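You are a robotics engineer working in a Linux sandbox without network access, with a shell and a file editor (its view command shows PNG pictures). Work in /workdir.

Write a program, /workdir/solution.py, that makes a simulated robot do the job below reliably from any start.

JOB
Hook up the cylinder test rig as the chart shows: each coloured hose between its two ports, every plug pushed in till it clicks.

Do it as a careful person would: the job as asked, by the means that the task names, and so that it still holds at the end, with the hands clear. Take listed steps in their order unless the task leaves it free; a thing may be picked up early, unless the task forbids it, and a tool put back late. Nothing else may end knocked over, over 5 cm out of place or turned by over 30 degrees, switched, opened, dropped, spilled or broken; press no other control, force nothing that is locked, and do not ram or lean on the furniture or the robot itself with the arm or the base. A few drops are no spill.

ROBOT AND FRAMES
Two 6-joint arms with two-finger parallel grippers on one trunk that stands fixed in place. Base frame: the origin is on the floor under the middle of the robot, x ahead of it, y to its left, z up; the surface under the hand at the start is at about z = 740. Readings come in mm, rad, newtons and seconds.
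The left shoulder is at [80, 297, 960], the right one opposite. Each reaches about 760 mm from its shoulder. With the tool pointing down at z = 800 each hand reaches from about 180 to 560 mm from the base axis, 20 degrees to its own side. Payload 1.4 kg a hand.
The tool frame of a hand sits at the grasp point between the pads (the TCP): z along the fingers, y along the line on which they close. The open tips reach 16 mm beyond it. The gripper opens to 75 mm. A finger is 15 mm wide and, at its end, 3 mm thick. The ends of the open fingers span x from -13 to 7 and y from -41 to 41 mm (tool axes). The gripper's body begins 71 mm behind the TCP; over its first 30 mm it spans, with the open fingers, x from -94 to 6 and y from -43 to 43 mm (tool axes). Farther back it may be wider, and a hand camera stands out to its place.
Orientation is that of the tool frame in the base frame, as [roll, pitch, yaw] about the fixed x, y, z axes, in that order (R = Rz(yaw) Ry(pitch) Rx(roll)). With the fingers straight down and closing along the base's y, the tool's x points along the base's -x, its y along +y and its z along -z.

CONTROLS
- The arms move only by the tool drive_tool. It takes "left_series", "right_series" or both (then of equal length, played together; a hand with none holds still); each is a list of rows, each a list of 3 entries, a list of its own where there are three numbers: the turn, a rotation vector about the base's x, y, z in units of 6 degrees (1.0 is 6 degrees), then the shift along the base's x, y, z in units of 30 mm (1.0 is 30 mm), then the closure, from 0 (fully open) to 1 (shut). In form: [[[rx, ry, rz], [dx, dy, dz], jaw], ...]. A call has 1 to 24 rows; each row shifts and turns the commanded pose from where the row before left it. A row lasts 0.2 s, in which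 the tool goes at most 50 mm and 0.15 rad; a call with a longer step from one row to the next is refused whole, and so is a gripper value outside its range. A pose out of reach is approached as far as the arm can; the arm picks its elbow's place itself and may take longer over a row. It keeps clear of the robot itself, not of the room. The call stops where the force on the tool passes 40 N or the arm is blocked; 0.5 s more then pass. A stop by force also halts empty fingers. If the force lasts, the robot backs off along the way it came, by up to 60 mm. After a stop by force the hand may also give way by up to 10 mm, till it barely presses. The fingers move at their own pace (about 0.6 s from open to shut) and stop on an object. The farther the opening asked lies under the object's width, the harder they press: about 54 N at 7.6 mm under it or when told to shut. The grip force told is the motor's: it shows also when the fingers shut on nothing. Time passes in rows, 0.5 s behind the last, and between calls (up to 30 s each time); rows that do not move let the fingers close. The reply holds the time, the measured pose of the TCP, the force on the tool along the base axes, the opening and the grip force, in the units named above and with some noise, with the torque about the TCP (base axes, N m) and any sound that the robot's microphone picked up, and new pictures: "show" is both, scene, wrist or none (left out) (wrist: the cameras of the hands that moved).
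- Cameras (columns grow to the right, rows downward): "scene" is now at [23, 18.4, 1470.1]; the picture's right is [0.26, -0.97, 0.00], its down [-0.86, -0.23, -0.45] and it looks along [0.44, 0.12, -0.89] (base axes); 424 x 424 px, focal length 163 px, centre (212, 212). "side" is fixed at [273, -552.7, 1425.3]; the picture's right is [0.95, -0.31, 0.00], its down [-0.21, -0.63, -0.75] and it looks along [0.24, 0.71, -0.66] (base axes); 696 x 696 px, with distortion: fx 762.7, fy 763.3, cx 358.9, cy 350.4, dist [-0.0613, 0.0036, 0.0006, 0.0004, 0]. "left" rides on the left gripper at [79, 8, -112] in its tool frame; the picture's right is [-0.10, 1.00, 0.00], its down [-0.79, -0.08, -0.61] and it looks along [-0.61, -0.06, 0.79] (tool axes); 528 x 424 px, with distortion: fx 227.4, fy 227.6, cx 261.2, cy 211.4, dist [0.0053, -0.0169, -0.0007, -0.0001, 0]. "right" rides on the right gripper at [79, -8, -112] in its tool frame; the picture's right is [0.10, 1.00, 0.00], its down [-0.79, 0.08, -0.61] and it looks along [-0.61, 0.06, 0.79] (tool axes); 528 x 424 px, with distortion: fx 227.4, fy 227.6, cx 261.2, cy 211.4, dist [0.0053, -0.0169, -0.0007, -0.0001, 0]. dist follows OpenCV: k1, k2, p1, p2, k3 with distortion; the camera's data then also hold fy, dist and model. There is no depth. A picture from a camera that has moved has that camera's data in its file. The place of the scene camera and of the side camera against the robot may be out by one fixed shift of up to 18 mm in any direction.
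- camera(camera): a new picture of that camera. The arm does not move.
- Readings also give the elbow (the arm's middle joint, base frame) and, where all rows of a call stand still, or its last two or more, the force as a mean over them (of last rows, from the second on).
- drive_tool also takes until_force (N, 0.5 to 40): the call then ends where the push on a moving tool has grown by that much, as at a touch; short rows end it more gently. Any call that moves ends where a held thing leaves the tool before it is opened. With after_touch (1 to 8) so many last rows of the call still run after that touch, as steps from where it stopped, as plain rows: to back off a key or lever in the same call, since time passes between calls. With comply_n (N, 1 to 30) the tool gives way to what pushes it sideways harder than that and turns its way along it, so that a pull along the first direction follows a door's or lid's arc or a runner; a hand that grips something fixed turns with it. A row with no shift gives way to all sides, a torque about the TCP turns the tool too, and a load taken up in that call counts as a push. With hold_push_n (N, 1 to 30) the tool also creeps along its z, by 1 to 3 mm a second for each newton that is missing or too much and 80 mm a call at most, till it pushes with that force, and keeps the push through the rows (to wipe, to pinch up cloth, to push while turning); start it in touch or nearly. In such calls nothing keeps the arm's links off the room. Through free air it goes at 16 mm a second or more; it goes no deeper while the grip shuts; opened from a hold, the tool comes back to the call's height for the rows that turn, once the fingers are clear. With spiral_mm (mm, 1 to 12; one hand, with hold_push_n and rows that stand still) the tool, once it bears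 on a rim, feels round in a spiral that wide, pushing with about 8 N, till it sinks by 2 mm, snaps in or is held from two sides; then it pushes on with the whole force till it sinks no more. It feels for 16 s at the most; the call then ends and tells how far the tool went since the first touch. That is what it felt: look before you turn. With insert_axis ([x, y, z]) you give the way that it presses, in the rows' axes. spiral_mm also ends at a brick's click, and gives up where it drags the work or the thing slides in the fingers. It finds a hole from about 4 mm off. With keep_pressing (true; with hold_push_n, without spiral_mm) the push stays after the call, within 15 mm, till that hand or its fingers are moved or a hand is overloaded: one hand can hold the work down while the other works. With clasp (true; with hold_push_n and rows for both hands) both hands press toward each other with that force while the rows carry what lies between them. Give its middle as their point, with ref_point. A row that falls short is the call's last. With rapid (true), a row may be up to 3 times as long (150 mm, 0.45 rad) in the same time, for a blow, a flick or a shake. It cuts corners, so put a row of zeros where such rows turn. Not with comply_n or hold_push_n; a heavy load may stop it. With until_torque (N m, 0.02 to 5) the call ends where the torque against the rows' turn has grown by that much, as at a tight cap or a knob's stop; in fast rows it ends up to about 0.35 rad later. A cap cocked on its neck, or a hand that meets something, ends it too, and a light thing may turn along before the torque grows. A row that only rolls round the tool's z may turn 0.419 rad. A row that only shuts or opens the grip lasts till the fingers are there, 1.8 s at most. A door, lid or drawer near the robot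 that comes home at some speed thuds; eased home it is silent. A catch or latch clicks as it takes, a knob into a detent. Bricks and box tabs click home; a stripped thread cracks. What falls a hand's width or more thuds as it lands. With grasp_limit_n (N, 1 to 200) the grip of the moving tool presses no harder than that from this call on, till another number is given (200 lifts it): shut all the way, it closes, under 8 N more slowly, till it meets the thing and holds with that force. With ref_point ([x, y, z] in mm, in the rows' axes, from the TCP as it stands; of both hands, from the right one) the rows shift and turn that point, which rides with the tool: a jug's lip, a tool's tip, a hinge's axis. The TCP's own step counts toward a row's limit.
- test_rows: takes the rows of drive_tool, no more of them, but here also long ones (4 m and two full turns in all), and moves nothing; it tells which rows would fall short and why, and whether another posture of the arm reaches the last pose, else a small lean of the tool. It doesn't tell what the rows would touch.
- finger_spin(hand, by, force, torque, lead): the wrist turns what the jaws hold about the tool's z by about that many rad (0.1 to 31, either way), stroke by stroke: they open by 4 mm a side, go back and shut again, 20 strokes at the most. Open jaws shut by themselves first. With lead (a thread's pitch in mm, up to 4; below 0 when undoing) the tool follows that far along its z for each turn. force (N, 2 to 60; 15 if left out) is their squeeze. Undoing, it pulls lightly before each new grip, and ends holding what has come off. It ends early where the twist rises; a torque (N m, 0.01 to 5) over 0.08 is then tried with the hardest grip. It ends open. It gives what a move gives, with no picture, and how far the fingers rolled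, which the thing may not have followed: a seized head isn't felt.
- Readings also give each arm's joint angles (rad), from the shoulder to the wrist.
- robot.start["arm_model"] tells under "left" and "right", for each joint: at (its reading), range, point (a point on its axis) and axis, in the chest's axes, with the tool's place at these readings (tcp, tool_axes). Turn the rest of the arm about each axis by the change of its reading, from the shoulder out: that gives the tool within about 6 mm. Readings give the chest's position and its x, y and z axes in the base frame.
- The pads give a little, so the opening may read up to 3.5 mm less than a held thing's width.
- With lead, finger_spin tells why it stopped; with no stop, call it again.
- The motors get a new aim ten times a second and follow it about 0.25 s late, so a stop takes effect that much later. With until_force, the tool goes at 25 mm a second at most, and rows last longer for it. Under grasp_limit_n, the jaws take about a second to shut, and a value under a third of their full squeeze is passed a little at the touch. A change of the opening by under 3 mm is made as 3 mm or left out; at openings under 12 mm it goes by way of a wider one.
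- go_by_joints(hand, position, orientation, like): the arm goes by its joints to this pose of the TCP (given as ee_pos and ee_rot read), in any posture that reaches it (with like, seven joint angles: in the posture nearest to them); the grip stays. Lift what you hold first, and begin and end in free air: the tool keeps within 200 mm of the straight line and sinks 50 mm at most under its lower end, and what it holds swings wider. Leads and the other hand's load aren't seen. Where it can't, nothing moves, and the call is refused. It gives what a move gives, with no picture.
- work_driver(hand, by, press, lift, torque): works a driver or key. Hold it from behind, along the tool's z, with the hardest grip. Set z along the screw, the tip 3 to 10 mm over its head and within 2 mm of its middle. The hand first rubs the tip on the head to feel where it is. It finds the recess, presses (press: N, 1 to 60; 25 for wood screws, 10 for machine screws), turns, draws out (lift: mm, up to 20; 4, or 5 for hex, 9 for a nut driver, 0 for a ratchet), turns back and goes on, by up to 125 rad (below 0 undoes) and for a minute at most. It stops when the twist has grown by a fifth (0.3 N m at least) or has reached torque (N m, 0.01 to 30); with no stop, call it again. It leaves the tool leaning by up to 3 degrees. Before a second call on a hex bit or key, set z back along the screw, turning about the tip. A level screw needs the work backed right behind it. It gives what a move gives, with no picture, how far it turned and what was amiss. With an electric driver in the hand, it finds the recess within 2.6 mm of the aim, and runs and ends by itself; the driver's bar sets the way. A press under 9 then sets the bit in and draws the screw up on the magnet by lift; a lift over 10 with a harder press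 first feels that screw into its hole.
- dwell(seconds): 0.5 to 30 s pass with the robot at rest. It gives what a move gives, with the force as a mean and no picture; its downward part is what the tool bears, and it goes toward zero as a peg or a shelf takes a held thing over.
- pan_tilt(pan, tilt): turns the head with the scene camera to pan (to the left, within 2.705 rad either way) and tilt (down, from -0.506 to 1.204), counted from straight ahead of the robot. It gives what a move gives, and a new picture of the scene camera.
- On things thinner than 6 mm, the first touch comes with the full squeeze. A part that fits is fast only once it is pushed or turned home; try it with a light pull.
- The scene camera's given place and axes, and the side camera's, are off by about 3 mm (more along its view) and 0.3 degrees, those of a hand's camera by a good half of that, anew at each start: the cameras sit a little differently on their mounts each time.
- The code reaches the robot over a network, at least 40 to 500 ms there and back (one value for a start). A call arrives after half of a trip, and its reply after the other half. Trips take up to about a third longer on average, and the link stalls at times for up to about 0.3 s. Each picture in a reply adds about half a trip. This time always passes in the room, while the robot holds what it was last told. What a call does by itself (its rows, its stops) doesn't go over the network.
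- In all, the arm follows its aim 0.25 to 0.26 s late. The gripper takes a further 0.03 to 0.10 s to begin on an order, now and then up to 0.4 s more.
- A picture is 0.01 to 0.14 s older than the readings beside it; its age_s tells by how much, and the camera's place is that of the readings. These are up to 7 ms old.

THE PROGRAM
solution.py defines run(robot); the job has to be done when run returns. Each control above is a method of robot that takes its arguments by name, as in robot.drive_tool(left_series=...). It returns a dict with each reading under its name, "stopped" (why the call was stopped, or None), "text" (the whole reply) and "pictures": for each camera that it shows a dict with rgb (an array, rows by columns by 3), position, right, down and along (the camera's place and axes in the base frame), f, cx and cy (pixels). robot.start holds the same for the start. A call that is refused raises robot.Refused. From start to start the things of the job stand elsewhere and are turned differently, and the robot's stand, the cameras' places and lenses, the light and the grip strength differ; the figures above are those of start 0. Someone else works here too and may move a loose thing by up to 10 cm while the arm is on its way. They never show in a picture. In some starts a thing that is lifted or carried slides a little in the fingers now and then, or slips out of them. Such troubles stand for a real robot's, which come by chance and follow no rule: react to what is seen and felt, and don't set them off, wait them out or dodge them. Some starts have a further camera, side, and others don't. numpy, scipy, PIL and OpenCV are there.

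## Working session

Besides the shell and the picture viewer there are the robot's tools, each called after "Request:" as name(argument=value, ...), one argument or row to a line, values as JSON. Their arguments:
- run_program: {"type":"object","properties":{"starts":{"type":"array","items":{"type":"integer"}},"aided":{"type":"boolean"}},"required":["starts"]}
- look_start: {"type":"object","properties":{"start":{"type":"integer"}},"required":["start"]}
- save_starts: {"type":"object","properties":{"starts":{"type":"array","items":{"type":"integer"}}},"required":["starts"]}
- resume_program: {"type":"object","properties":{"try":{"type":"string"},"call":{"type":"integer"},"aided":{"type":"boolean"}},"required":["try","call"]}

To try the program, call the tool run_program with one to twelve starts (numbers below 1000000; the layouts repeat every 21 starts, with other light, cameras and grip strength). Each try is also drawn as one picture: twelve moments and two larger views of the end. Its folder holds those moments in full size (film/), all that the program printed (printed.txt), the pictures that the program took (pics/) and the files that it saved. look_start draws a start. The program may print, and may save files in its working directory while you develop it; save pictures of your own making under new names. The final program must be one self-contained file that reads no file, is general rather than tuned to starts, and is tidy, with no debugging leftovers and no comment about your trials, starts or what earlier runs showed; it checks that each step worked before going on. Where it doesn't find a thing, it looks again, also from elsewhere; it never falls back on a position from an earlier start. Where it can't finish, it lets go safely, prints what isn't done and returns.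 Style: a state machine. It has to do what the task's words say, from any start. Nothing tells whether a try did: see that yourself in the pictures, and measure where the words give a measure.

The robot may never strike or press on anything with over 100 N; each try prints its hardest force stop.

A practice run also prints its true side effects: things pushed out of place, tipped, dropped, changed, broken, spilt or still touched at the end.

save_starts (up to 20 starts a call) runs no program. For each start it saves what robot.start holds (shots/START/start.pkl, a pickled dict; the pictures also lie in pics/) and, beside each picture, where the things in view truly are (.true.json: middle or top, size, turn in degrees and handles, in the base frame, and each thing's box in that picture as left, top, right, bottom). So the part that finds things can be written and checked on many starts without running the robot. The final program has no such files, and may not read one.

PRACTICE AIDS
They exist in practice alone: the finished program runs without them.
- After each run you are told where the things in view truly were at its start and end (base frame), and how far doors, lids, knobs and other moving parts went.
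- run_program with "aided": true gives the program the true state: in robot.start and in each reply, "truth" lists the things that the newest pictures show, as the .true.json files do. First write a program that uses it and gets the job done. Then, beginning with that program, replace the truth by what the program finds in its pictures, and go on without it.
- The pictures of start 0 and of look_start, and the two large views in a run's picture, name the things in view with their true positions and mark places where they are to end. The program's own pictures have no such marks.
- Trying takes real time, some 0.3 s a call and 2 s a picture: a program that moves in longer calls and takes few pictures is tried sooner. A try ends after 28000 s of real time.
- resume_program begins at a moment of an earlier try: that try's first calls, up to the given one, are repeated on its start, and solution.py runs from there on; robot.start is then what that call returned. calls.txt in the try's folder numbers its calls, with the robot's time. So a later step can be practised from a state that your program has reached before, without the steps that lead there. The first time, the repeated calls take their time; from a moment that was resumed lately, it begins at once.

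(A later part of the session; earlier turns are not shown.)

```bash
cd /workdir/src; cat p4_arm.py
```

```text
# ---------------------------------------------------------------- the arms

# Outlines in the tool frame: one finger (y counted outward from its pad) and the gripper's body.
FINGER = np.array([(7, 0, 13), (7, 3, 13), (-5, 0, 16), (-5, 3, 16), (-15, 0, 9), (-28, 0, -14), (-50, 0, -45),
                   (6, 0, -66), (6, 24.5, -62), (6, 23, -51), (6, 15, -36), (6, 23, -71), (6, 5, -86)], float)
BODY = np.array([(6, side * y, z) for side in (-1, 1)
                 for y, z in ((43, -63), (43, -80), (37, -92), (20, -103), (20, -112))], float)
FULL_OPENING, NARROW = 75.0, 24.0
TABLE_Z = 740.0
PLATFORM = np.array([[-400, -600, 785], [175, 600, 862]])    # the robot's own, with the room that it keeps
TRAVEL_Z = 165.0


def hand_points(opening):
    """Points all over the fingers, the gripper's body and the camera, in the tool frame."""
    z = np.array([13, 10, 7, 3, -2, -8, -15, -23, -32, -42, -52, -62])
    front = np.interp(-z, [-16, -9, 14, 45, 62], [-5, -15, -30, -55, -90])
    outside = opening / 2 + np.interp(-z, [-13, 36, 62], [3, 15.5, 24.5])
    fingers = [np.c_[7 + (front - 7) * share, side * outside, z] for side in (-1, 1) for share in (0, 0.33, 0.66, 1)]
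    tips = [(x, side * (opening / 2 + y), depth) for side in (-1, 1) for y in (0, 3) for x, depth in ((-5, 16), (6, 13))]
    body = [(x, y, z) for x in (-72, -46, -20, 6) for y in (-36, 0, 36) for z in (-70, -86)]
    camera = [(79 + x, y, -112 + z) for x in (-12, 12) for y in (-20, 20) for z in (-12, 12)]
    return np.vstack(fingers + [tips, body, camera])


class Arm:
    """One arm, moved in the bench frame.

    Its readings are off by some degrees, so every picture that shows the rig also refines a calibration:
    six joint offsets, the rig's place and yaw in the base frame, and the camera's shift and turn on the hand.
    """
    SPREAD = np.r_[np.array([0.5, 0.8, 0.8, 3, 3, 4]) * DEG, 200, 200, 1, 3 * DEG, 2.5, 2, 2.5, [0.15 * DEG] * 3]
    SCATTER = np.diag(np.r_[[0.8] * 3, [0.2 * DEG] * 3] ** 2)
    STIFFNESS = np.array([280, 420, 420, 18, 14, 14]) * 1000.0    # of the joints, N mm per rad

    def __init__(self, robot, name):
        self.robot, self.name, self.side = robot, name, 1 if name == 'left' else -1
        self.chain = Chain(robot.start['arm_model'][name], np.array(robot.start['chest position']))
        self.forget()
        self.read(robot.start)
        self.start_over()
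        self.opening = NARROW
        picture = robot.start['pictures'][name]
        camera = Rotation.from_matrix(np.array([picture[k] for k in ('right', 'down', 'along')]).T).as_matrix()
        _, tcp, tool = self.reading
        self.lens, self.mount_axes = Lens(picture), tool.T @ camera
        self.mount = tool.T @ (np.array(picture['position']) - tcp)

    # -- where the hand is

    def forget(self):
        self.guess = np.r_[np.zeros(6), 490, 0, TABLE_Z, np.zeros(7)]
        self.fit, self.covariance, self.sightings = self.guess.copy(), np.diag(self.SPREAD ** 2), []

    def read(self, reply):
        name = self.name
        self.reading = (np.array(reply[name + '_joint angles'])[Chain.JOINTS], np.array(reply[name + '_ee_pos']),
                        Rotation.from_euler('xyz', reply[name + '_ee_rot']).as_matrix())
        self.force = np.array(reply.get(name + '_mean force', reply[name + '_wrist_force']))
        self.width, self.reply = reply[name + '_width'], reply

    def start_over(self):
        """Takes the measured pose as the commanded one, as the robot does after a stop."""
        self.command, self.trim, self.goal = self.reading[1:], np.zeros(6), self.pose()

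    def tool(self, reading=None):
        """The TCP, the tool's axes and the Jacobian in the bench frame."""
        q, read_tcp, read_axes = reading or self.reading
        plain_tcp, plain_axes, _, _ = self.chain.forward(q)
        tcp, axes, jacobian, _ = self.chain.forward(q + self.fit[:6])
        back = turn(-self.fit[9] * UP)
        return (back @ (read_tcp + tcp - plain_tcp - self.fit[6:9]), back @ axes @ plain_axes.T @ read_axes,
                np.vstack([back @ jacobian[:3], back @ jacobian[3:]]))

    def pose(self):
        return pose_of(*self.tool()[:2])

    def camera(self, reading=None):
        """The camera's place and axes in the bench frame, and how they change with the calibration."""
        tcp, axes, jacobian = self.tool(reading)
        lever = axes @ (self.mount + self.fit[10:13])
        slope = np.zeros((6, 16))
        slope[:3, :6], slope[3:, :6] = jacobian[:3] - skew(lever) @ jacobian[3:], jacobian[3:]
        slope[:3, 6:9], slope[:3, 9], slope[5, 9] = -turn(-self.fit[9] * UP), np.cross(tcp + lever, UP), -1
        slope[:3, 10:13] = slope[3:, 13:16] = axes
        return tcp + lever, axes @ turn(self.fit[13:16]) @ self.mount_axes, slope

    def calibrate(self):
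        for _ in range(3):
            normal = np.diag(self.SPREAD ** -2)
            pull = normal @ (self.fit - self.guess)
            for reading, seen_place, seen_axes, weight in self.sightings:
                place, axes, slope = self.camera(reading)
                miss = np.r_[place - seen_place, turn_of(axes @ seen_axes.T)]
                if len(self.sightings) > 3:
                    weight = weight / (1 + miss @ weight @ miss / 25)
                normal, pull = normal + slope.T @ weight @ slope, pull + slope.T @ weight @ miss
            self.covariance = np.linalg.inv(normal)
            self.fit = self.fit - self.covariance @ pull

    def free_of_hand(self, shape):
        hidden = np.zeros(shape, np.uint8)
        finger = FINGER + [0, self.width / 2, 0]
        for part in (BODY, finger, finger * [1, -1, 1]):
            pixels = self.lens.pixels((part - self.mount - self.fit[10:13]) @ self.mount_axes)
            cv2.fillConvexPoly(hidden, cv2.convexHull(np.round(pixels).astype(np.int32)), 1)
        hidden = cv2.dilate(hidden, np.ones((7, 7), np.uint8))
        hidden[:2] = hidden[-2:] = hidden[:, :2] = hidden[:, -2:] = 1
        return (1 - hidden).astype(np.float32)

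    def look(self):
        """Takes a picture and, where it shows the rig, corrects the camera's place by it."""
        self.send(self.rest(2), show='wrist')
        rgb = self.reply['pictures'][self.name]['rgb']
        place, axes, slope = self.camera()
        view = View(rgb, self.lens, place, axes, self.free_of_hand(rgb.shape[:2]))
        if not self.sightings and not locate_rig(view):
            raise Failed('the rig is not in sight')
        certainty = np.linalg.inv(slope @ self.covariance @ slope.T + 4 * self.SCATTER)
        stages = ((5, 8), (3, 4), (2, 2), (2, 2)) if self.sightings else ((2, 2),)
        told, view.edges, view.ports = track_rig(view, certainty, stages)
        say('  view #%d' % sum('view' in r for r in LOG), self.name, 'ports', view.ports, 'edges %d' % view.edges, 'innov', view.place - place, turn_of(view.axes @ axes.T) / DEG)  # dev
        if view.ports >= 2 or view.edges > 60:
            weight = np.linalg.inv(np.linalg.inv(told / 4 + 1e-6 * np.eye(6)) + self.SCATTER)
            self.sightings.append((self.reading, view.place, view.axes, weight))
            self.calibrate()
        else:
            view.place, view.axes = place, axes
        view.tool = view.axes @ self.mount_axes.T @ turn(-self.fit[13:16])
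        view.tcp = view.place - view.tool @ (self.mount + self.fit[10:13])
        view.drift = view.tcp - self.tool()[0]
        self.reply['view'] = dict(h=self.name, place=view.place, axes=view.axes, tcp=view.tcp, tool=view.tool, fit=self.fit.copy(), told=told, ports=view.ports, edges=view.edges)  # dev
        return view

    # -- moving

    def joints(self, poses):
        """The joint readings at which the hand is at these poses, and by how much it would miss them."""
        swing = turn(self.fit[9] * UP)
        q, miss = self.chain.inverse(poses[..., :3] @ swing.T + self.fit[6:9], swing @ tool_axes(poses))
        return q - self.fit[:6], miss

    def reaches(self, poses, opening=NARROW, spare=4):
        """Whether the hand can take these poses without meeting a joint's end or the robot's platform."""
        q, miss = self.joints(poses)
        tcp, axes, _, points = self.chain.forward(q)
        hand = tcp[..., None, :] + hand_points(opening) @ axes.swapaxes(-1, -2)
        return ((miss < 1) & ((q > self.chain.limits[:, 0] + 0.05) & (q < self.chain.limits[:, 1] - 0.05)).all(-1)
                & (norm(points[..., 3, :] - points[..., 1, :]) < 0.985 * self.chain.length)
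                & ~((hand > PLATFORM[0]) & (hand < PLATFORM[1] + spare)).all(-1).any(-1))

    def rest(self, count):
        return [[[0, 0, 0], [0, 0, 0], 1 - self.opening / FULL_OPENING]] * count

    def rows(self, postures):
        """Rows that lead the command through these postures."""
        rows = []
        for tcp, axes in zip(*self.chain.forward(np.atleast_2d(postures))[:2]):
            tcp, axes = tcp + self.trim[:3], turn(self.trim[3:]) @ axes
            shift, swing = tcp - self.command[0], turn_of(axes @ self.command[1].T)
            count = int(max(norm(shift) / 49, norm(swing) / 0.147)) + 1
            rows += [[list(swing / count / (6 * DEG)), list(shift / count / 30), 1 - self.opening / FULL_OPENING]] * count
            self.command = tcp, axes
        return rows

    def send(self, rows, show='none'):
        for first in range(0, len(rows), 24):
            self.read(self.robot.drive_tool(**{self.name + '_series': rows[first:first + 24]}, show=show))
            LOG.append(self.reply); self.reply['cmd'] = (self.name, self.command)  # dev
            if self.reply['stopped'] or 'out of reach' in self.reply['text']:
                say('  SHORT', self.reply['stopped'], [l for l in self.reply['text'].split('\n') if 'reach' in l])  # dev
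                self.start_over()
                raise Failed(f'the {self.name} arm was held up')

    def move(self, *poses, step=35):
        """Moves in straight lines through the poses, by at most step mm in a row."""
        path = []
        for target in poses:
            change = target - self.goal
            count = int(max(norm(change[:3]) / step, norm(change[3:]) * 300 / step)) + 1
            path += [self.goal + change * (k + 1) / count for k in range(count)]
            self.goal = np.array(target)
        self.send(self.rows(self.joints(np.array(path))[0]) + self.rest(1))
        say(self.name, 'move', deg(self.goal), 'err', deg(self.pose() - self.goal), 'F', self.force, 'w', self.width)  # dev

    def settle(self, within=0.7, tries=3):
        """Trims the command till the hand rests at its goal."""
        for _ in range(tries):
            tcp, axes, _ = self.tool()
            miss = np.r_[self.goal[:3] - tcp, turn_of(tool_axes(self.goal) @ axes.T)]
            if norm(miss[:3]) < within and norm(miss[3:]) < DEG:
                break
            self.trim = self.trim + miss * [0.8, 0.8, 0.8, 0.5, 0.5, 0.5]
            self.move(self.goal)

    def overhead(self, hand_pose):
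        """Poses that lead from this one up to where the hand may travel freely."""
        clear = raised(hand_pose, np.clip(110 - hand_pose[2], 0, 60))
        top = np.r_[min(clear[0], -100), clear[1], max(clear[2], TRAVEL_Z), clear[3], np.clip(clear[4], 0.45, 0.55), 0]
        return [clear, top] if hand_pose[2] < TRAVEL_Z - 1 else []

    def travel(self, target):
        """Goes to a pose over the tops of all things."""
        self.move(*self.overhead(self.goal), *self.overhead(target)[::-1], target, step=45)

    def park(self):
        """Takes the hand out of the other one's way."""
        parked = pose(300 - self.fit[6], 520 * self.side - self.fit[7], 200, 10 * self.side, 25)
        if norm(self.goal[:3] - parked[:3]) > 40:
            self.travel(parked)

    def set_opening(self, opening):
        self.opening = opening
        self.send(self.rest(3))

    def press(self, hand_pose, point, force, rows=2):
        """Holds a pose while the hand presses with this force at a point; the soft joints are led by their give."""
        tcp, _, jacobian = self.tool()
        give = jacobian.T @ np.r_[force, np.cross(point - tcp, force)] / self.STIFFNESS
        start = self.chain.inverse(self.command[0] - self.trim[:3], turn(-self.trim[3:]) @ self.command[1])[0]
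        self.goal = hand_pose
        self.send(self.rows(np.linspace(start, self.joints(hand_pose)[0] + give, rows + 1)[1:]) + self.rest(2))

    def touch_table(self, unloaded, firmness):
        """Goes down in small steps till the table pushes back."""
        for _ in range(11):
            if self.force[2] - unloaded > firmness:
                return
            self.move(raised(self.goal, -1.3))
```

```bash
cd /workdir/src; cat p5_plan.py
```

```text
# ---------------------------------------------------------------- choosing where and how to grip

SOLIDS = np.vstack([BLOCKS, ROUND_PARTS, np.stack([PORT_ROW - [0, 9, 9], PORT_ROW + [-PORT_X, 9, 9]], 1),
                    [[[-200, -600, 0], [0, -338, 40]]]])    # the last: the things of the next work place
HOVER = 32.0


@dataclass
class Grasp:
    """A way to take a hose or a plug, and where to carry it."""
    arm: Arm
    hose: Hose
    spot: np.ndarray    # what is taken: x, y, z, yaw, tilt
    is_plug: bool
    askew: float        # the hand's yaw less the spot's
    pitch: float
    roll: float
    opening: float
    cost: float
    route: list = ()    # the spots that it is carried through, each with its height over them

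    def aloft(self):
        """By how much the fingers may stay above the table."""
        return max(self.spot[2] - 12, 0)

    def pose_at(self, spot, askew, roll):
        """The hand's pose with a spot between the pads and the lower fingertip on the table."""
        yaw, sin, cos = spot[3] + askew, np.sin(self.pitch), np.cos(self.pitch)
        ahead = 16 * sin + (3.5 if self.is_plug else -1)
        depth = max(7 * sin + 13 * cos, 16 * cos - 5 * sin)
        middle = (SLEEVE_RADIUS if self.is_plug else HOSE_RADIUS) + self.aloft()
        above = depth + ((self.opening / 2 + 3) * abs(np.sin(roll)) - middle + self.aloft()) / np.cos(roll)
        yaw = wrap(yaw + 0.6 * self.arm.side) - 0.6 * self.arm.side
        return raised(np.r_[np.r_[spot[:2], middle] - ahead * heading(yaw), yaw, self.pitch, roll], above)

    def pose(self, height=0):
        return raised(self.pose_at(self.spot, self.askew, self.roll), height)

    def approach(self):
        return np.array([self.pose(height) for height in (0, 15, HOVER, 70)])

    def carry(self):
        """The hand's poses along the route; in the shut fingers nothing lies askew."""
        askew = np.round(self.askew / np.pi) * np.pi
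        return [raised(self.pose_at(spot, askew, 0), height) for spot, height in self.route]


class Obstacles:
    """The rig and the hoses other than the one at hand."""

    def __init__(self, hoses, at_hand):
        others = [hose.balls() for hose in hoses if hose is not at_hand and hose.line is not None]
        self.balls = np.vstack(others + [[[1000, 0, 0, 0]]])
        self.tree = cKDTree(self.balls[:, :3])

    def room(self, poses, opening):
        """The least room that the hand has at these poses: from solid things, and from hoses."""
        local = hand_points(opening)
        points = (poses[:, None, :3] + local @ tool_axes(poses).swapaxes(-1, -2)).reshape(-1, 3)
        solid = norm(np.maximum(np.maximum(SOLIDS[:, 0] - points[:, None], points[:, None] - SOLIDS[:, 1]), 0)).min(1)
        distance, nearest = self.tree.query(points)
        return (solid - np.tile(0.05 * (16 - local[:, 2]), len(poses))).min(), (distance - self.balls[nearest, 3]).min()

    def best(self, grasps, limit):
        """The cheapest feasible grasp, counting in its want of room, or None if all cost more than the limit."""
        best, feasible = None, []
        for arm, opening in {(grasp.arm, grasp.opening) for grasp in grasps}:
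            alike = [grasp for grasp in grasps if (grasp.arm, grasp.opening) == (arm, opening) and grasp.cost < limit]
            poses = np.array([[*grasp.approach(), *grasp.carry(), *arm.overhead(grasp.pose())] for grasp in alike])
            if alike:
                reached = arm.reaches(poses.reshape(-1, 6), opening).reshape(len(alike), -1).all(1)
                feasible += [grasp for grasp, ok in zip(alike, reached) if ok]
        for grasp in sorted(feasible, key=lambda g: g.cost):
            if grasp.cost >= limit:
                break
            solid, hoses = self.room(np.array([*grasp.approach(), *grasp.carry()]), grasp.opening)
            grasp.cost += 3 * max(5 - solid, 0) + 4 * max(5 - hoses, 0) + 30 * (hoses < 0)
            if solid > 1.5 and grasp.cost < limit:
                best, limit = grasp, grasp.cost
        return best


def port_pose(arm, pitch, port):
    """The pose of a hand that has put a plug into this port, leaning as little as its reach allows, or None."""
    for roll in np.array([0, 6, 12, 18, 24]) * -arm.side:
        at = raised(np.r_[PORTS[port] - [SLEEVE_HALF + 16 * np.sin(pitch) + 3.5, 0, 0], 0, pitch, roll * DEG], 8)
        if arm.reaches(np.array([at + [12, -8 * arm.side, 0, 0, 0, 0], at - [40, 0, 0, 0, 0, 0], raised(at, 60)])).all():
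            return at
    return None


def plug_grasps(arm, hose, plug):
    """Ways to take a hose's next plug from this place so that it can be put into its port."""
    pitches = [pitch for pitch in (33, 39, 45) if port_pose(arm, pitch * DEG, hose.ports[hose.seated]) is not None]
    return [Grasp(arm, hose, plug, True, askew * DEG, pitch * DEG, roll * DEG, opening,
                  0.5 * abs(roll) + 0.4 * (pitch - 33) + 0.8 * (28 - opening) + abs(askew))
            for pitch, roll, opening, askew
            in product(pitches, (0, -7, 7, -14, 14, -21, 21), (28, 24, 21), (0, -8, 8, -15, 15))
            if opening > 20 + 0.4 * abs(askew)]


def hose_grasps(arms, hose, spot, cost, route, is_plug=False):
    """Ways to take a hose at one spot of it."""
    pitch, openings = (30, (28, 21)) if is_plug else (17, (22, 14))
    askews = (0, -20, 20) if hose.seated and not is_plug else (0,)
    return [Grasp(arm, hose, spot, is_plug, (flip + askew) * DEG, pitch * DEG, roll * DEG, opening,
                  cost + 0.7 * abs(roll) + 0.5 * (openings[0] - opening) + 0.4 * abs(askew) + 2 * (arm.side != hose.side),
                  route)
            for arm, flip, askew, roll, opening in product(arms, (0, 180), askews, (0, -7, 7, -14, 14, -20, 20), openings)
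            if opening == openings[0] or not askew]


# ---------------------------------------------------------------- choosing where a hose is to lie

def ends_of(hose):
    return np.array(hose.plugs)[:, :3] * [1, 1, 0]


def ready_ends(hose):
    """Where a hose's sleeves should lie for plugging it: the first near its port, the second where it can stay."""
    free = hose.free_plug(hose.slant)[:3] + (25 + 0.15 * (hose.length - 308)) * heading(np.pi + hose.side * hose.slant)
    reach = -62 - free[0]
    return np.array([free + [reach, hose.side * np.sqrt(hose.length ** 2 - reach ** 2), 0], free]) * [1, 1, 0]


def is_ready(hose):
    """Whether a loose hose lies so that its free end will hardly be dragged when the first plug is put in."""
    free, nominal = ends_of(hose)[1] - hose.seat(), ready_ends(hose)[1] - hose.seat()
    return (-5 * DEG < wrap(yaw_of(free) - yaw_of(nominal)) * hose.side < 25 * DEG
            and -35 < norm(free) - norm(nominal) < 22)


def straight(ends):
    """Points from tip to tip of hoses that lie straight between these ends."""
    return ends[..., :1, :] + np.linspace(-0.07, 1.07, 30)[:, None] * np.diff(ends, axis=-2)


def work_place(hose):
    """Points all over the part of the table that plugging a hose takes up, or leaves under its loop."""
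    middle = (hose.seat(0) + hose.seat(1)) / 2
    return np.vstack([straight(ready_ends(hose))]
                     + [hose.arch(hose.free_plug(hose.slant - less * DEG)) for less in (0, 10)]
                     + [middle + share * (hose.loop() - middle) for share in (0.3, 0.65, 1)])


def nuisance(hose, lines, hoses):
    """How much a hose would be in the way along each of these lines: of other hoses, and of plugging those before it."""
    total, weight = 0, 5.0
    for place, other in enumerate(hoses):
        if other is not hose and other.line is not None:
            total = total + 3 * ramp(gaps(lines, other.line).min(-1), 42, 6)
        if other.seated < 2 and place < hoses.index(hose):
            near = ramp(gaps(lines, work_place(other)), 35, 5)
            total, weight = total + weight * (near.max(-1) + 2 * near.mean(-1)), 0.4
    return total


def resting_places(hose, hoses):
    """The ends between which a hose could be put out of the way, the best first, each with its nuisance."""
    x, y, yaw = (a.ravel() for a in np.meshgrid(np.arange(-260, -55, 20), np.arange(-170, 171, 20), np.arange(55, 126, 7) * DEG))
    half = hose.side * hose.length / 2 * heading(yaw)
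    ends = np.c_[x, y, 0 * x][:, None] + np.stack([half, -half], 1)
    on_table = ((ends[..., 0] > -275) & (ends[..., 0] < -40) & (ends[..., 1] > -295) & (ends[..., 1] < 330)).all(1)
    ends = np.vstack([ends[on_table], ready_ends(hose)[None]])
    costs = nuisance(hose, straight(ends), hoses) + np.minimum(norm(ends - ends[-1]).mean(1) / 30, 1)
    return [(ends[i], costs[i]) for i in np.argsort(costs)]


def carried(spot, ends, new_ends):
    """Where a spot on a hose gets to when the hose's ends are taken to new places."""
    swing = wrap(yaw_of(new_ends[1] - new_ends[0]) - yaw_of(ends[1] - ends[0]))
    return np.r_[new_ends.mean(0) + turn(swing * UP) @ (spot[:3] - ends.mean(0)), spot[3] + swing, 0]


def lifts(arms, hose, new_ends):
    """Ways to take a loose hose by its middle, lift it clear and lay it between new ends."""
    grasps, middle, clear = [], len(hose.line) // 2, 0.45 * hose.length + 50
    for index, height in product(range(middle - 16, middle + 17, 4), (clear, 0.85 * clear, 0.7 * clear)):
        spot = spot_on(hose.line, index)
        target = carried(spot, ends_of(hose), new_ends)
        route = [(spot, height), (target, height), (target, 2)]
        grasps += hose_grasps(arms, hose, spot, (abs(index - middle) / 2.5) ** 1.7 + 50 * (1 - height / clear), route)
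    return grasps


def drags(arms, hose):
    """Ways to take a loose hose anywhere and drag its nearer end towards the open middle of the table."""
    ends, grasps = ends_of(hose), []
    spots = [(spot_on(hose.line, index), False) for index in range(16, len(hose.line) - 16, 4)]
    for spot, is_plug in spots + [(plug, True) for plug in hose.plugs]:
        near = norm(ends - spot[:3]).argmin()
        far, new_ends = ends[1 - near], ends.copy()
        outward = np.sign(ends[near, 1] - far[1])
        new_ends[near] = [np.clip(-280 - far[0], -200, -90), outward * min(outward * ends[near, 1] + 150, 290), 0]
        new_ends[1 - near] += (new_ends[near] - far) * max(1 - hose.length / norm(new_ends[near] - far), 0)
        target = carried(spot, ends, new_ends)
        route = [(spot, 18), (target, 18), (target, 2)]
        grasps += hose_grasps(arms, hose, spot, norm(spot[:3] - ends[near]) / 12, route, is_plug)
    return grasps


def swings(arms, hose, slant):
    """Ways to take a hose whose first plug is home and bend it till the second lies at this slant."""
    now = wrap(yaw_of(hose.plugs[1][:3] - hose.seat()) - np.pi) * hose.side
    arches = [hose.arch(hose.free_plug(between)) for between in np.linspace(now, slant, 4)]
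    grasps = []
    for rest in range(60, int(0.65 * hose.length), 15):
        spots = [spot_on(line, int(len(line) * (1 - rest / hose.length))) for line in [hose.line] + arches[1:]]
        route = [(spot, 28) for spot in spots] + [(spots[-1], 2)]
        grasps += hose_grasps(arms, hose, spots[0], abs(rest - 80) / 10, route)
    return grasps
```

```bash
cd /workdir/src; cat p6_job.py p7_dev.py
```

```text
# ---------------------------------------------------------------- handling hoses and plugs

# Where to try around a port's middle (Y, Z) when the plug does not go in.
SEARCH = [(0, 0), (0, 2), (0, -2), (2, 0), (-2, 0), (0, 4), (0, -4), (3, 3), (-3, 3), (3, -3), (-3, -3)]


def take(grasp, obstacles):
    """Looks once more at what is to be taken, and takes it."""
    arm, colour = grasp.arm, grasp.hose.colour
    say('TAKE', arm.name, colour, 'plug' if grasp.is_plug else 'hose', deg(grasp.pose()), grasp.opening, 'askew %.0f cost %.0f' % (grasp.askew / DEG, grasp.cost), np.array(obstacles.room(grasp.approach(), grasp.opening)))  # dev
    arm.opening = grasp.opening
    arm.travel(grasp.pose(HOVER))
    view = arm.look()
    found = find_plug(view, colour, grasp.spot, 21) if grasp.is_plug else find_hose(view, colour, grasp.spot)
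    if found is None or norm(found[:2] - grasp.spot[:2]) > 19:
        raise Failed(f'the {colour} hose is not where it was')
    say('   found', deg(found - grasp.spot), 'drift', view.drift)  # dev

    # This view is too flat to tell well how far ahead the thing lies.
    shift, ahead = (found[:3] - view.drift - grasp.spot[:3]) * [1, 1, 0], heading(found[3])
    grasp.spot = np.r_[grasp.spot[:3] + shift - 0.65 * (shift @ ahead) * ahead, found[3], 0]
    if obstacles.room(grasp.approach(), grasp.opening)[0] <= 0 or not arm.reaches(grasp.approach(), grasp.opening, -2).all():
        raise Failed(f'no room to take the {colour} hose')
    arm.move(grasp.pose(20))
    arm.settle(1.5, 1)
    unloaded = np.clip(arm.force[2], -1, 2)
    if grasp.aloft():
        arm.move(grasp.pose(3), step=15)
    else:
        arm.move(grasp.pose(7), step=15)
        arm.settle(1.2, 1)
        arm.touch_table(unloaded, 4 if grasp.is_plug else 4.5 + 20 * abs(np.sin(grasp.roll)))
    arm.set_opening(0)
    say('   grip', arm.width, 'dz %.1f' % (arm.pose()[2] - grasp.pose()[2]), 'F', arm.force)  # dev
    if not holds(grasp):
        raise Failed(f'missed the {colour} hose')


def holds(grasp):
    return 10.5 < grasp.arm.width < 16.5 if grasp.is_plug else 1.5 < grasp.arm.width < 8.5


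def let_go(arm):
    arm.set_opening(NARROW)
    arm.move(*arm.overhead(arm.goal), step=25)


class HeldPlug:
    """A plug in the fingers."""

    def __init__(self, grasp):
        self.arm, self.colour = grasp.arm, grasp.hose.colour
        tcp, axes, _ = self.arm.tool()
        self.middle = axes.T @ (np.r_[grasp.spot[:2], SLEEVE_RADIUS] - tcp) * [1, 0, 1]
        self.axis = tool_axes(pose(0, 0, 0, 0, grasp.pitch / DEG)).T @ [1, 0, 0]
        self.tip = self.middle + TIP * self.axis
        say('   in hand', tool_axes(pose(0, 0, 0, 0, grasp.pitch / DEG)) @ self.middle)  # dev

    def tip_place(self):
        tcp, axes, _ = self.arm.tool()
        return tcp + axes @ self.tip

    def hand_for(self, tip, angles):
        return np.r_[tip - tool_axes(np.r_[tip, angles]) @ self.tip, angles]

    def sight(self):
        """Finds the tip by a picture that shows the sleeve and the rig together."""
        view = self.arm.look()
        axis, up = view.tool @ self.axis, view.tool @ np.cross(self.axis, [0, 1, 0])
        certainty = np.diag([4.0, 4.0, 4.0, 0.02, 0.02]) ** 2
        certainty = np.linalg.inv(certainty)
        certainty[:3, :3] += np.outer(up, up) / 0.1 ** 2
        guess = np.r_[view.tcp + view.tool @ self.middle, yaw_of(axis), np.arcsin(axis[2])]
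        plug, quality = fit_plug(view, self.colour, guess, certainty, (8, 5, 3, 2, 2))
        say('   held', deg(plug), 'moved', deg(plug - guess), 'quality %.2f' % quality, 'drift', view.drift)  # dev
        self.arm.reply['view']['held'] = (self.colour, plug)  # dev
        if quality < 0.25:
            raise Failed(f'the {self.colour} plug is not seen in the fingers')
        tcp, axes, _ = self.arm.tool()
        self.middle = view.tool.T @ (plug[:3] - view.tcp)
        self.tip = axes.T @ (plug[:3] + TIP * plug_axes(plug)[:, 0] - tcp)

    def press(self, aim, angles, force, rows=2):
        tip = self.tip_place()
        self.arm.press(self.hand_for(np.r_[tip[0] + 2 * np.sign(force), aim[1:]], angles), tip, np.array([force, 0, 0]), rows)
        say('   press', force, 'tip', self.tip_place() - aim, deg(self.arm.pose())[3:], 'F', self.arm.force, 'w', self.arm.width, [l for l in self.arm.reply['text'].split('\n') if 'heard' in l])  # dev
        return self.tip_place()[0] - PORT_X - 0.3 * force

    def push_home(self, aim, angles):
        """Pushes harder and harder while the plug goes in; tells whether it snapped."""
        for force in range(3, 34, 3):
            depth = self.press(aim, angles, force)
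            if 'snap' in self.arm.reply['text']:
                return True
            if force >= 15 and depth < 2:
                break
        return False

    def plug_into(self, port, angles):
        arm = self.arm
        for attempt, (y, z) in enumerate(SEARCH):
            aim = PORTS[port] + [0, y, z]
            arm.move(self.hand_for(aim - [9, 0, 0], angles), step=10)
            arm.settle(1.0, 2)
            self.sight()
            for gap in (6, 3):
                arm.move(self.hand_for(aim - [gap, 0, 0], angles), step=10)
                arm.settle(0.5, 2)
            say('   aim', port, (y, z), 'tip', self.tip_place() - aim)  # dev
            snapped = self.push_home(aim, angles)
            self.press(aim, angles, 8, 3)
            self.press(aim, angles, 0, 3)
            if snapped:
                v = arm.look(); arm.reply['view']['seated'] = (self.colour, port, self.middle, self.axis, self.tip)  # dev
                if self.press(aim, angles, -5, 3) > 9:
                    self.press(aim, angles, 0)
                    return
        raise Failed(f'the {self.colour} plug does not go into port {port}')


# ---------------------------------------------------------------- the job

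PATIENCE = 6    # failures after which a hose is given up


class Job:
    """The state machine: each state does its step and gives the next state."""

    def __init__(self, robot):
        self.arms = {arm.side: arm for arm in (Arm(robot, 'left'), Arm(robot, 'right'))}
        self.hoses, self.hose, self.grasp = chart(), None, None
        self.mishaps = 0    # since the last step that worked

    def calibrate(self):
        for side, arm in self.arms.items():
            self.arms[-side].park()
            for y, x, pitch in ((60, -150, 42), (0, -110, 45), (130, -130, 38), (-40, -90, 40)):
                arm.travel(pose(x, side * y, TRAVEL_Z, 0, pitch))
                try:
                    arm.look()
                    break
                except Failed:
                    continue
            else:
                raise Failed('the rig is not found')
            arm.goal = arm.pose()
            for x, y, z, yaw, pitch, roll in ((-120, -30, 110, 25, 25, 0), (-110, 150, 80, 50, 30, 0),
                                              (-90, 60, 80, 0, 33, -15), (-130, 120, 80, -85, 25, 0)):
                there = pose(x, side * y, z, side * yaw, pitch, side * roll)
                if arm.reaches(there):
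                    arm.move(there)
                    arm.look()
        return self.survey

    def survey(self):
        """Looks at the table from above with both hands; after a failure, from somewhat other places."""
        views = []
        for side, arm in sorted(self.arms.items(), key=lambda item: item[0] * item[1].goal[1]):
            x, y = np.random.uniform([-20, -20], [50, 60]) if self.mishaps else (0, 0)
            places = np.array([pose(x - 205, side * (y + out), z, 0, pitch)
                               for pitch in (5, 12) for z in (190, 170) for out in (150, 190)])
            arm.opening = NARROW
            arm.travel(places[arm.reaches(places).argmax()])
            views.append(arm.look())
        maps = top_view(views)
        for hose in self.hoses:
            if hose.seated < 2:
                hose.locate(maps[hose.colour], views)
                say('  ', hose.colour, hose.seated, *([] if hose.line is None else (3 * len(hose.line), deg(hose.plugs[0])[[0, 1, 3]], deg(hose.plugs[1])[[0, 1, 3]])))  # dev
        LOG[-1]['survey'] = [(h.colour, h.seated, h.line, h.plugs) for h in self.hoses]  # dev
        return self.choose

    def choose(self):
        """Picks the hose to work on, and the next thing to do for it."""
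        left = [hose for hose in self.hoses if hose.seated < 2 and hose.failures < PATIENCE and hose.moves < 2 * PATIENCE]
        if not left:
            return self.finish
        hose = self.hose = left[0]
        if not hose.found():
            raise Failed(f'the {hose.colour} hose is not found')
        say('CHOOSE', hose.colour, hose.seated, 'slant %.0f dist %.0f' % (wrap(yaw_of(hose.plugs[1][:3] - hose.seat()) - np.pi) * hose.side / DEG, norm((hose.plugs[1][:3] - hose.seat())[:2])))  # dev
        for state, plan in self.options(hose):
            self.grasp = plan()
            if self.grasp:
                say('   plan', getattr(plan, '__name__', ''), self.grasp.hose.colour, [deg(p)[:4] for p in self.grasp.carry()[-1:]])  # dev
                return state
        raise Failed(f'no way to take the {hose.colour} hose')

    def options(self, hose):
        """What could be done for a hose, the best first: pairs of a state and a function that plans its grasp."""
        plug, clear = (self.plug, self.plan_plug), (self.carry, self.plan_clearing)
        if hose.seated:
            swing = (self.carry, self.plan_swing)
            return [plug, swing, clear] if hose.moves % 3 < 2 else [plug, clear, swing]
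        lay = (self.carry, self.plan_laying)
        if is_ready(hose):
            return [clear, plug, lay]
        if hose.moves > 2:
            return [clear, plug, lay]
        covered = any(other.covers(hose) for other in self.hoses if other.line is not None)
        if not covered and nuisance(hose, straight(ready_ends(hose)), self.hoses) < 1:
            return [lay, clear, plug]
        return [clear, lay, plug]

    def best(self, grasps, limit=45):
        """The best of these grasps of one hose; the more has failed with it, the more the choice is varied."""
        if not grasps:
            return None
        hose = grasps[0].hose
        for grasp in grasps:
            grasp.cost += np.random.uniform(0, 8 * hose.failures)
        return Obstacles(self.hoses, hose).best(grasps, limit + 8 * hose.failures)

    def plan_plug(self):
        return self.best(plug_grasps(self.arms[self.hose.side], self.hose, self.hose.plugs[self.hose.seated]))

    def plan_move(self, hose, targets):
        """A grasp that lifts a loose hose to one of these places or, failing that, drags it into the open."""
        for ends in targets:
            grasp = self.best(lifts(self.arms.values(), hose, ends))
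            if grasp:
                return grasp
        return self.best(drags(self.arms.values(), hose), 70)

    def plan_laying(self):
        return self.plan_move(self.hose, [ready_ends(self.hose)])

    def plan_clearing(self):
        """A grasp that takes away the loose hose that is most in the way, if there is a much better place for it."""
        loose = [hose for hose in self.hoses if hose.seated == 0 and hose.found()]
        chances = []
        for hose in loose:
            if hose is not self.hose and hose.moves < 3 and gaps(hose.line, np.vstack([work_place(self.hose), self.hose.line])).min() < 20:
                places = resting_places(hose, self.hoses)
                gain = nuisance(hose, hose.line, self.hoses) - places[0][1]
                say('   clear?', hose.colour, 'gain %.1f best %.1f' % (gain, places[0][1]), places[0][0][:, :2].ravel())  # dev
                if gain > 2.5:
                    covered = any(other.covers(hose) for other in loose)
                    chances.append((places[0][1] + 5 * covered, hose, [ends for ends, _ in places[:13:4]]))
        for _, hose, targets in sorted(chances, key=lambda chance: chance[0]):
            grasp = self.plan_move(hose, targets)
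            if grasp:
                return grasp
        return None

    def plan_swing(self):
        hose = self.hose
        for more in (2, -4, 8, -10, 14):
            slant = hose.slant + more * DEG
            if self.best(plug_grasps(self.arms[hose.side], hose, hose.free_plug(slant)), 30):
                return self.best(swings(self.arms.values(), hose, slant), 60)
        return None

    def take(self):
        self.arms[-self.grasp.arm.side].park()
        take(self.grasp, Obstacles(self.hoses, self.grasp.hose))

    def carry(self):
        """Carries a hose along the planned route."""
        grasp, arm = self.grasp, self.grasp.arm
        self.take()
        grasp.hose.moves += 1
        above = max(arm.pose()[2] - grasp.pose()[2], 0)
        *way, end = grasp.carry()
        arm.move(raised(arm.goal, 12), *way, step=20)
        peek(arm)  # dev
        if not holds(grasp):
            raise Failed(f'the {grasp.hose.colour} hose slipped')
        arm.move(raised(end, above), step=14)
        let_go(arm)
        self.mishaps = 0
        return self.survey

    def plug(self):
        """Takes the hose's next plug, brings it before its port over the other hoses, and pushes it home."""
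        hose, grasp = self.hose, self.grasp
        arm, port = grasp.arm, hose.ports[hose.seated]
        self.take()
        held, angles = HeldPlug(grasp), port_pose(arm, grasp.pitch, port)[3:]
        rise = np.clip(norm(grasp.spot[:3] - PORTS[port]) / 2 - 40, 0, 36)
        before = held.hand_for(PORTS[port] - [12, 0, 0], angles)
        lifted, over = raised(arm.goal, 33 + rise), before + [-rise / 2, 0, rise + 4, 0, 0, 0]
        arm.move(lifted, (lifted + over) / 2 + [0, -25 * hose.side * hose.seated, 0, 0, 0, 0], over, before, step=12)
        peek(arm)  # dev
        if not holds(grasp):
            raise Failed(f'the {hose.colour} plug slipped')
        held.plug_into(port, angles)
        hose.seated += 1
        if hose.seated == 2:
            hose.line = hose.loop()
        for other in self.hoses:
            other.moves = 0
        let_go(arm)
        self.mishaps = 0
        return self.survey

    def recover(self):
        """Lets go of whatever is held, and starts afresh with a look."""
        self.mishaps += 1
        if self.hose:
            self.hose.failures += 1
        for arm in self.arms.values():
            if arm.opening == 0:
                let_go(arm)
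        return self.survey if self.mishaps < 3 else self.finish

    def finish(self):
        for arm in self.arms.values():
            arm.park()
        for hose in self.hoses:
            for port in hose.ports[hose.seated:]:
                print(f'Not done: the {hose.colour} hose is not plugged into port {port}.')
        return None


def run(robot):
    return dev_run(robot)  # dev
    job = Job(robot)
    state = job.calibrate
    while state:
        try:
            state = state()
        except Failed as failure:
            print(failure)
            state = job.recover



RESUME = None  # dev
SCRIPT = None  # dev
class Counted:  # dev
    def __init__(self, robot): self.r, self.start, self.Refused, self.n = robot, robot.start, robot.Refused, 0  # dev
    def __getattr__(self, k):  # dev
        def f(**a):  # dev
            self.n += 1  # dev
            r = getattr(self.r, k)(**a); r['n'] = self.n; return r  # dev
        return f  # dev
    def __reduce__(self): return (int, (0,))  # dev
def dumps(o):  # dev
    import io; f = io.BytesIO(); p = pickle.Pickler(f)  # dev
    p.persistent_id = lambda x: x.__name__ if isinstance(x, type) and x.__module__ == Job.__module__ else None  # dev
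    p.dump(o); return f.getvalue()  # dev
def loads(b):  # dev
    import io  # dev
    class U(pickle.Unpickler):  # dev
        def persistent_load(self, n): return globals()[n]  # dev
    return U(io.BytesIO(b)).load()  # dev
Arm.__getstate__ = lambda self: {k: v for k, v in self.__dict__.items() if k != 'reply'}  # dev
def peek(arm):  # dev
    r = arm.robot.camera(camera='side' if 'side' in arm.robot.start['pictures'] else 'scene')  # dev
    return r.get('truth')  # dev
def dev_run(robot):  # dev
    import time, traceback  # dev
    robot = Counted(robot)  # dev
    if RESUME:  # dev
        st = pickle.load(open('/workdir/runs/%s/states.pkl' % RESUME[0], 'rb')); robot.start = st['start']; robot.n = RESUME[1]  # dev
        name, job = loads(st[RESUME[1]]); state = getattr(job, name)  # dev
        for a in job.arms.values(): a.robot = robot  # dev
    else:  # dev
        job = Job(robot); state = job.calibrate  # dev
    states = {'start': robot.start}  # dev
    try:  # dev
        if SCRIPT: state = SCRIPT(job)  # dev
        while state:  # dev
            say('STATE', state.__name__, 'call', robot.n, 'cpu %.0f' % time.process_time())  # dev
            states[robot.n] = dumps((state.__name__, job))  # dev
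            try: state = state()  # dev
            except Failed as failure: say('FAILED', failure); state = job.recover  # dev
        peek(job.arms[1])  # dev
    finally:  # dev
        for r in LOG: r.pop('pictures', None)  # dev
        pickle.dump([robot.start] + LOG, open('log.pkl', 'wb')); pickle.dump(states, open('states.pkl', 'wb'))  # dev
```

```bash
cd /workdir/w; cat sim.py lay.py lg.sh sv.py hv.py off.py; cat ../dev/m.py; ls; ls ../runs
```

```text
# kinematic dry run of the planner
from off import *
from lay import layout,BGR
import time,sys
def setline(h,ends):
    ends=np.array(ends,float); ends[:,2]=3.5
    if -h.side*ends[0,1]>-h.side*ends[1,1]: ends=ends[::-1]
    u=(ends[1]-ends[0]); u/=norm(u); h.line=resample(np.array([ends[0]-22*u,ends[1]+22*u]),3.0); y=yaw_of(u)
    h.plugs=[np.r_[ends[0,:2],7.5,wrap(y+np.pi),0],np.r_[ends[1,:2],7.5,y,0]]; h.hidden=np.zeros((0,3))
def cover(job,order):
    for i,h in enumerate(order):
        if h.seated<2: h.hidden=np.vstack([np.zeros((0,3))]+[h.line[gaps(h.line,o.line)<3] for o in order[i+1:]])
def drawjob(job,o,txt):
    im=np.full((130,250,3),255,np.uint8); px=lambda p:np.stack([125-p[...,1]/3,10-p[...,0]/3],-1).astype(np.int32)
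    cv2.polylines(im,[px(np.array([[-6,300],[-6,-282]]))],False,(0,0,0),2); cv2.polylines(im,[px(np.array([[207-o[0],400],[207-o[0],-400]]))],False,(255,0,255),1)
    for h in job.hoses: cv2.polylines(im,[px(h.line)],False,BGR[h.colour[0]],2)
    cv2.putText(im,txt,(3,126),0,.4,(0,0,0)); cv2.rectangle(im,(0,0),(249,129),(0,0,0),1); return im
st=pickle.load(open('/workdir/runs/017_start7/log.pkl','rb'))[0]
lib.say=lambda *a:None
def sim(i,ims=None):
    job=Job(Fake(st)); L=layout(i); s=''; t=time.time()
    for a in job.arms.values(): a.fit[6:9]=*ORI[i],740
    for h in job.hoses: setline(h,L[h.colour[0]])
    order=[job.hoses[k] for k in (0,2,3,1)]
    for step in range(30):
        cover(job,order)
        try: state=job.choose()
        except Failed as e: s+=' FAIL(%s)'%e; break
        if state==job.finish: break
        g=job.grasp; h=g.hose; cov=[o.colour[0] for o in job.hoses if h.seated==0 and o.covers(h)]
        if state==job.plug:
            h.seated+=1; txt=h.colour[0].upper()+str(h.seated)
            for o in job.hoses: o.moves=0
            if h.seated==1: h.plugs=[np.r_[h.seat(),0,0],h.free_plug(h.slant-8*DEG)]; h.line=h.arch(h.plugs[1])
            else: h.line=h.loop()
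        else:
            h.moves+=1; tgt=g.route[-1][0]
            if h.seated:
                sl=min(np.arange(20,90)*DEG,key=lambda a:gaps(tgt,h.arch(h.free_plug(a)))); h.plugs[1]=h.free_plug(sl); h.line=h.arch(h.plugs[1]); txt=h.colour[0]+'S'
            else:
                e=ends_of(h); setline(h,[tgt[:3]+turn((tgt[3]-g.spot[3])*UP)@(p-g.spot[:3]) for p in e]); txt=h.colour[0]+('D' if g.route[0][1]<30 else 'r' if is_ready(h) else 'p')
        order.remove(h); order.append(h)
        txt+=('_'+''.join(cov) if cov else '')+(':%d'%g.cost if g.cost>9 else ''); s+=' '+txt
        if ims is not None: ims.append(drawjob(job,ORI[i],'%d %s'%(i,txt)))
    print(i,ORI[i],s,'%.0fs'%(time.time()-t),flush=True)
if __name__=='__main__':
    ims=[]
    for i in map(int,sys.argv[1:]) if sys.argv[1:] else range(21): sim(i,ims)
    if sys.argv[1:]: grid(ims,6)
from off import *
import json
BGR={'r':(0,0,255),'y':(0,200,230),'g':(0,180,0),'b':(255,100,0)}
def layout(i):
    seen={}
    for f in glob.glob(f'/workdir/shots/{i}/pics/*.true.json')+glob.glob(f'/workdir/shots/{i+21}/pics/*.true.json'):
        for t in json.load(open(f))['things']:
            if 'hose plug' in t['name']:
                c=np.array(t['centre'])-[*ORI[i],740]; l=seen.setdefault(t['name'][0],[])
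                if all(norm(c-o)>30 for o in l): l.append(c)
    return seen
if __name__=='__main__':
    ims=[]
    for i in range(21):
        im=np.full((190,370,3),255,np.uint8); px=lambda p:(int(185-p[1]/2),int(15-p[0]/2))
        cv2.line(im,px((-6,300)),px((-6,-282)),(0,0,0),2); cv2.line(im,px((-325,400)),px((-325,-400)),(150,150,150),1)
        cv2.line(im,px((207-ORI[i][0],400)),px((207-ORI[i][0],-400)),(255,0,255),1)
        for n,y in PORT_Y.items(): cv2.circle(im,px((0,y)),3,(0,0,0),-1)
        for c,l in layout(i).items():
            for p in l: cv2.circle(im,px(p),5,BGR[c],-1)
            if len(l)==2: cv2.line(im,px(l[0]),px(l[1]),BGR[c],2)
        cv2.putText(im,'%d %s'%(i,ORI[i]),(3,186),0,.45,(0,0,0)); cv2.rectangle(im,(0,0),(369,189),(0,0,0),1); ims.append(im)
    grid(ims,4)
#!/bin/bash
# brief log
f=$(ls -d /workdir/runs/$1*|head -1)/out.txt
grep -vE '^(left|right) move|^  view|^   plug |^   press|^   in hand|STATE (survey|choose)' $f | sed -E 's/ +/ /g; s/\[ /[/g; s/\. / /g; s/\.\]/]/g' | cut -c1-${2:-150}
# sv.py run [first last cols k]: top views of the surveys
from s1 import *
run=sys.argv[1]; arms,V=load(run+'*'); ims=[]; idx=[i for i,v in enumerate(V) if 'survey' in v.reply]
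a,b=(int(sys.argv[2]),int(sys.argv[3])) if len(sys.argv)>3 else (0,99); cols=int(sys.argv[4]) if len(sys.argv)>4 else 4; k=float(sys.argv[5]) if len(sys.argv)>5 else 0.9
for n,i in list(enumerate(idx))[a:b]:
    im=0; tot=1e-9
    for v in V[i-1:i+1]:
        w=v.shows(TABLE)*(300/norm(TABLE-v.place))**12; im=im+w[...,None]*sample(v.rgb,v.pixels(TABLE)); tot=tot+w
    im=cv2.resize(np.clip((im/tot[...,None])[...,::-1],0,255).astype(np.uint8),None,fx=k,fy=k,interpolation=cv2.INTER_CUBIC)
    px=lambda p:(((p[...,:2]-TABLE[0,0,:2])/CELL+.5)*k)[...,::-1].astype(np.int32)
    for c,s,l,pl in V[i].reply['survey']:
        if l is not None:
            for p in l[::6]: im[tuple(np.clip(px(p)[::-1],0,np.array(im.shape[:2])-1))]=255
            if s<2:
                for p in pl[s:]: cv2.circle(im,tuple(map(int,px(p[:3]))),int(8*k),BGR[c],1)
    im=im[::-1,::-1].copy(); cv2.putText(im,'%d c%d'%(n,V[i].reply['n']),(3,im.shape[0]-4),0,.45,(255,255,255)); ims.append(im)
print(len(idx)); grid(ims,cols)
from off import *
arms,V=load(sys.argv[1]+'*'); ims=[]
for i,v in enumerate(V):
    if 'held' in v.__dict__ or 'seated' in v.__dict__:
        c=v.pixels(v.tcp+v.tool@[0,0,8]); k=3; im=cv2.resize(cv2.getRectSubPix(np.uint8(255*(v.rgb[...,::-1]/255)**.7),(120,100),tuple(map(float,c))),None,fx=k,fy=k,interpolation=cv2.INTER_CUBIC)
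        px=lambda p:tuple(map(int,(p-c+[60,50])*k))
        if 'held' in v.__dict__:
            pl=v.held[1]
            for p in sleeve_outline(v,pl,32)[1]: cv2.circle(im,px(p),1,(255,255,255),-1)
            cv2.circle(im,px(v.pixels(pl[:3]+TIP*plug_axes(pl)[:,0])),2,(0,255,255),-1)
        for p in PORT_ROW: cv2.circle(im,px(v.pixels(p)),2,(0,0,255),-1)
        cv2.putText(im,'#%d %s'%(i,'seated' if 'seated' in v.__dict__ else ''),(3,14),0,.5,(255,255,255)); ims.append(im)
a,b=map(int,sys.argv[2:4]) if len(sys.argv)>3 else (0,12)
grid(ims[a:b],4)
import sys; sys.path.insert(0,'/workdir/src')
from lib import *
import lib, glob
np.set_printoptions(precision=1,suppress=True,linewidth=190)
ORI={0:(490,96),1:(540,46),2:(540,-4),3:(490,-104),4:(440,46),5:(540,-54),6:(490,-4),7:(490,-4),8:(440,46),9:(540,-4),10:(540,-104),11:(490,-4),12:(490,-4),13:(490,46),14:(490,96),15:(540,-104),16:(540,-54),17:(540,96),18:(540,96),19:(490,-54),20:(440,-54)}
class Fake:
    def __init__(s,st): s.start=st
def load(run):
    D=glob.glob('/workdir/runs/'+run)[0]; log=pickle.load(open(D+'/log.pkl','rb')); pics=[f for f in sorted(glob.glob(D+'/pics/*_left.png')+glob.glob(D+'/pics/*_right.png'),key=lambda f:int(f.split('/')[-1].split('_')[0]))][2:]; rb=Fake(log[0]); arms={h:Arm(rb,h) for h in ('left','right')}; out=[]
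    for r in log[1:]:
        if 'view' in r:
            d=r['view']; a=arms[d['h']]; a.read(r); a.fit=d['fit']; rgb=r['pictures'][a.name]['rgb'] if 'pictures' in r else cv2.imread(pics[len(out)])[...,::-1].copy()
            v=View(rgb,a.lens,d['place'],d['axes'],a.free_of_hand(rgb.shape[:2])); v.__dict__.update(d); v.reading=a.reading; v.reply=r; v.arm=a; v.width=a.width; out.append(v)
    return arms,out
def grid(ims,cols,f='v.png'):
    ims=list(ims)
    while len(ims)%cols: ims.append(np.zeros_like(ims[0]))
    cv2.imwrite(f,np.vstack([np.hstack(ims[i:i+cols]) for i in range(0,len(ims),cols)]))
#!/usr/bin/env python3
# usage: m.py out cols scale [crop x0,y0,x1,y1|-] files...
import sys,cv2,numpy as np,os
out,cols,sc,crop=sys.argv[1],int(sys.argv[2]),float(sys.argv[3]),sys.argv[4]
ims=[]
for f in sys.argv[5:]:
    im=cv2.imread(f)
    if crop!='-':
        x0,y0,x1,y1=map(int,crop.split(',')); im=im[y0:y1,x0:x1]
    if 'left' in f or 'right' in f: im=im[::-1,::-1].copy()
    im=cv2.resize(im,None,fx=sc,fy=sc,interpolation=cv2.INTER_CUBIC if sc>1 else cv2.INTER_AREA)
    cv2.putText(im,os.path.basename(f)[:-4],(4,16),0,0.55,(0,255,255),2)
    ims.append(im)
h=max(i.shape[0] for i in ims); w=max(i.shape[1] for i in ims)
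ims=[cv2.copyMakeBorder(i,0,h-i.shape[0],0,w-i.shape[1],0) for i in ims]
while len(ims)%cols: ims.append(np.zeros_like(ims[0]))
cv2.imwrite(out,np.vstack([np.hstack(ims[i:i+cols]) for i in range(0,len(ims),cols)]))
a.txt
b.txt
c1.py
c2.py
cal.pkl
hv.py
k1.py
k2.py
lay.py
lg.sh
off.py
pf.py
s1.py
sim.py
sv.py
v.png
va.png
x1.py
003_start0
004_start13
004_start2
004_start9
005_start0
006_start0
007_start0
008_start0
009_start0
010_start0
011_start0
012_start2
013_start2
014_start2
015_start0
015_start2
016_start10
016_start16
016_start17
016_start2
016_start3
016_start4
016_start5
016_start7
016_start8
016_start9
017_start7
018_start2
019_start7
020_start7
```

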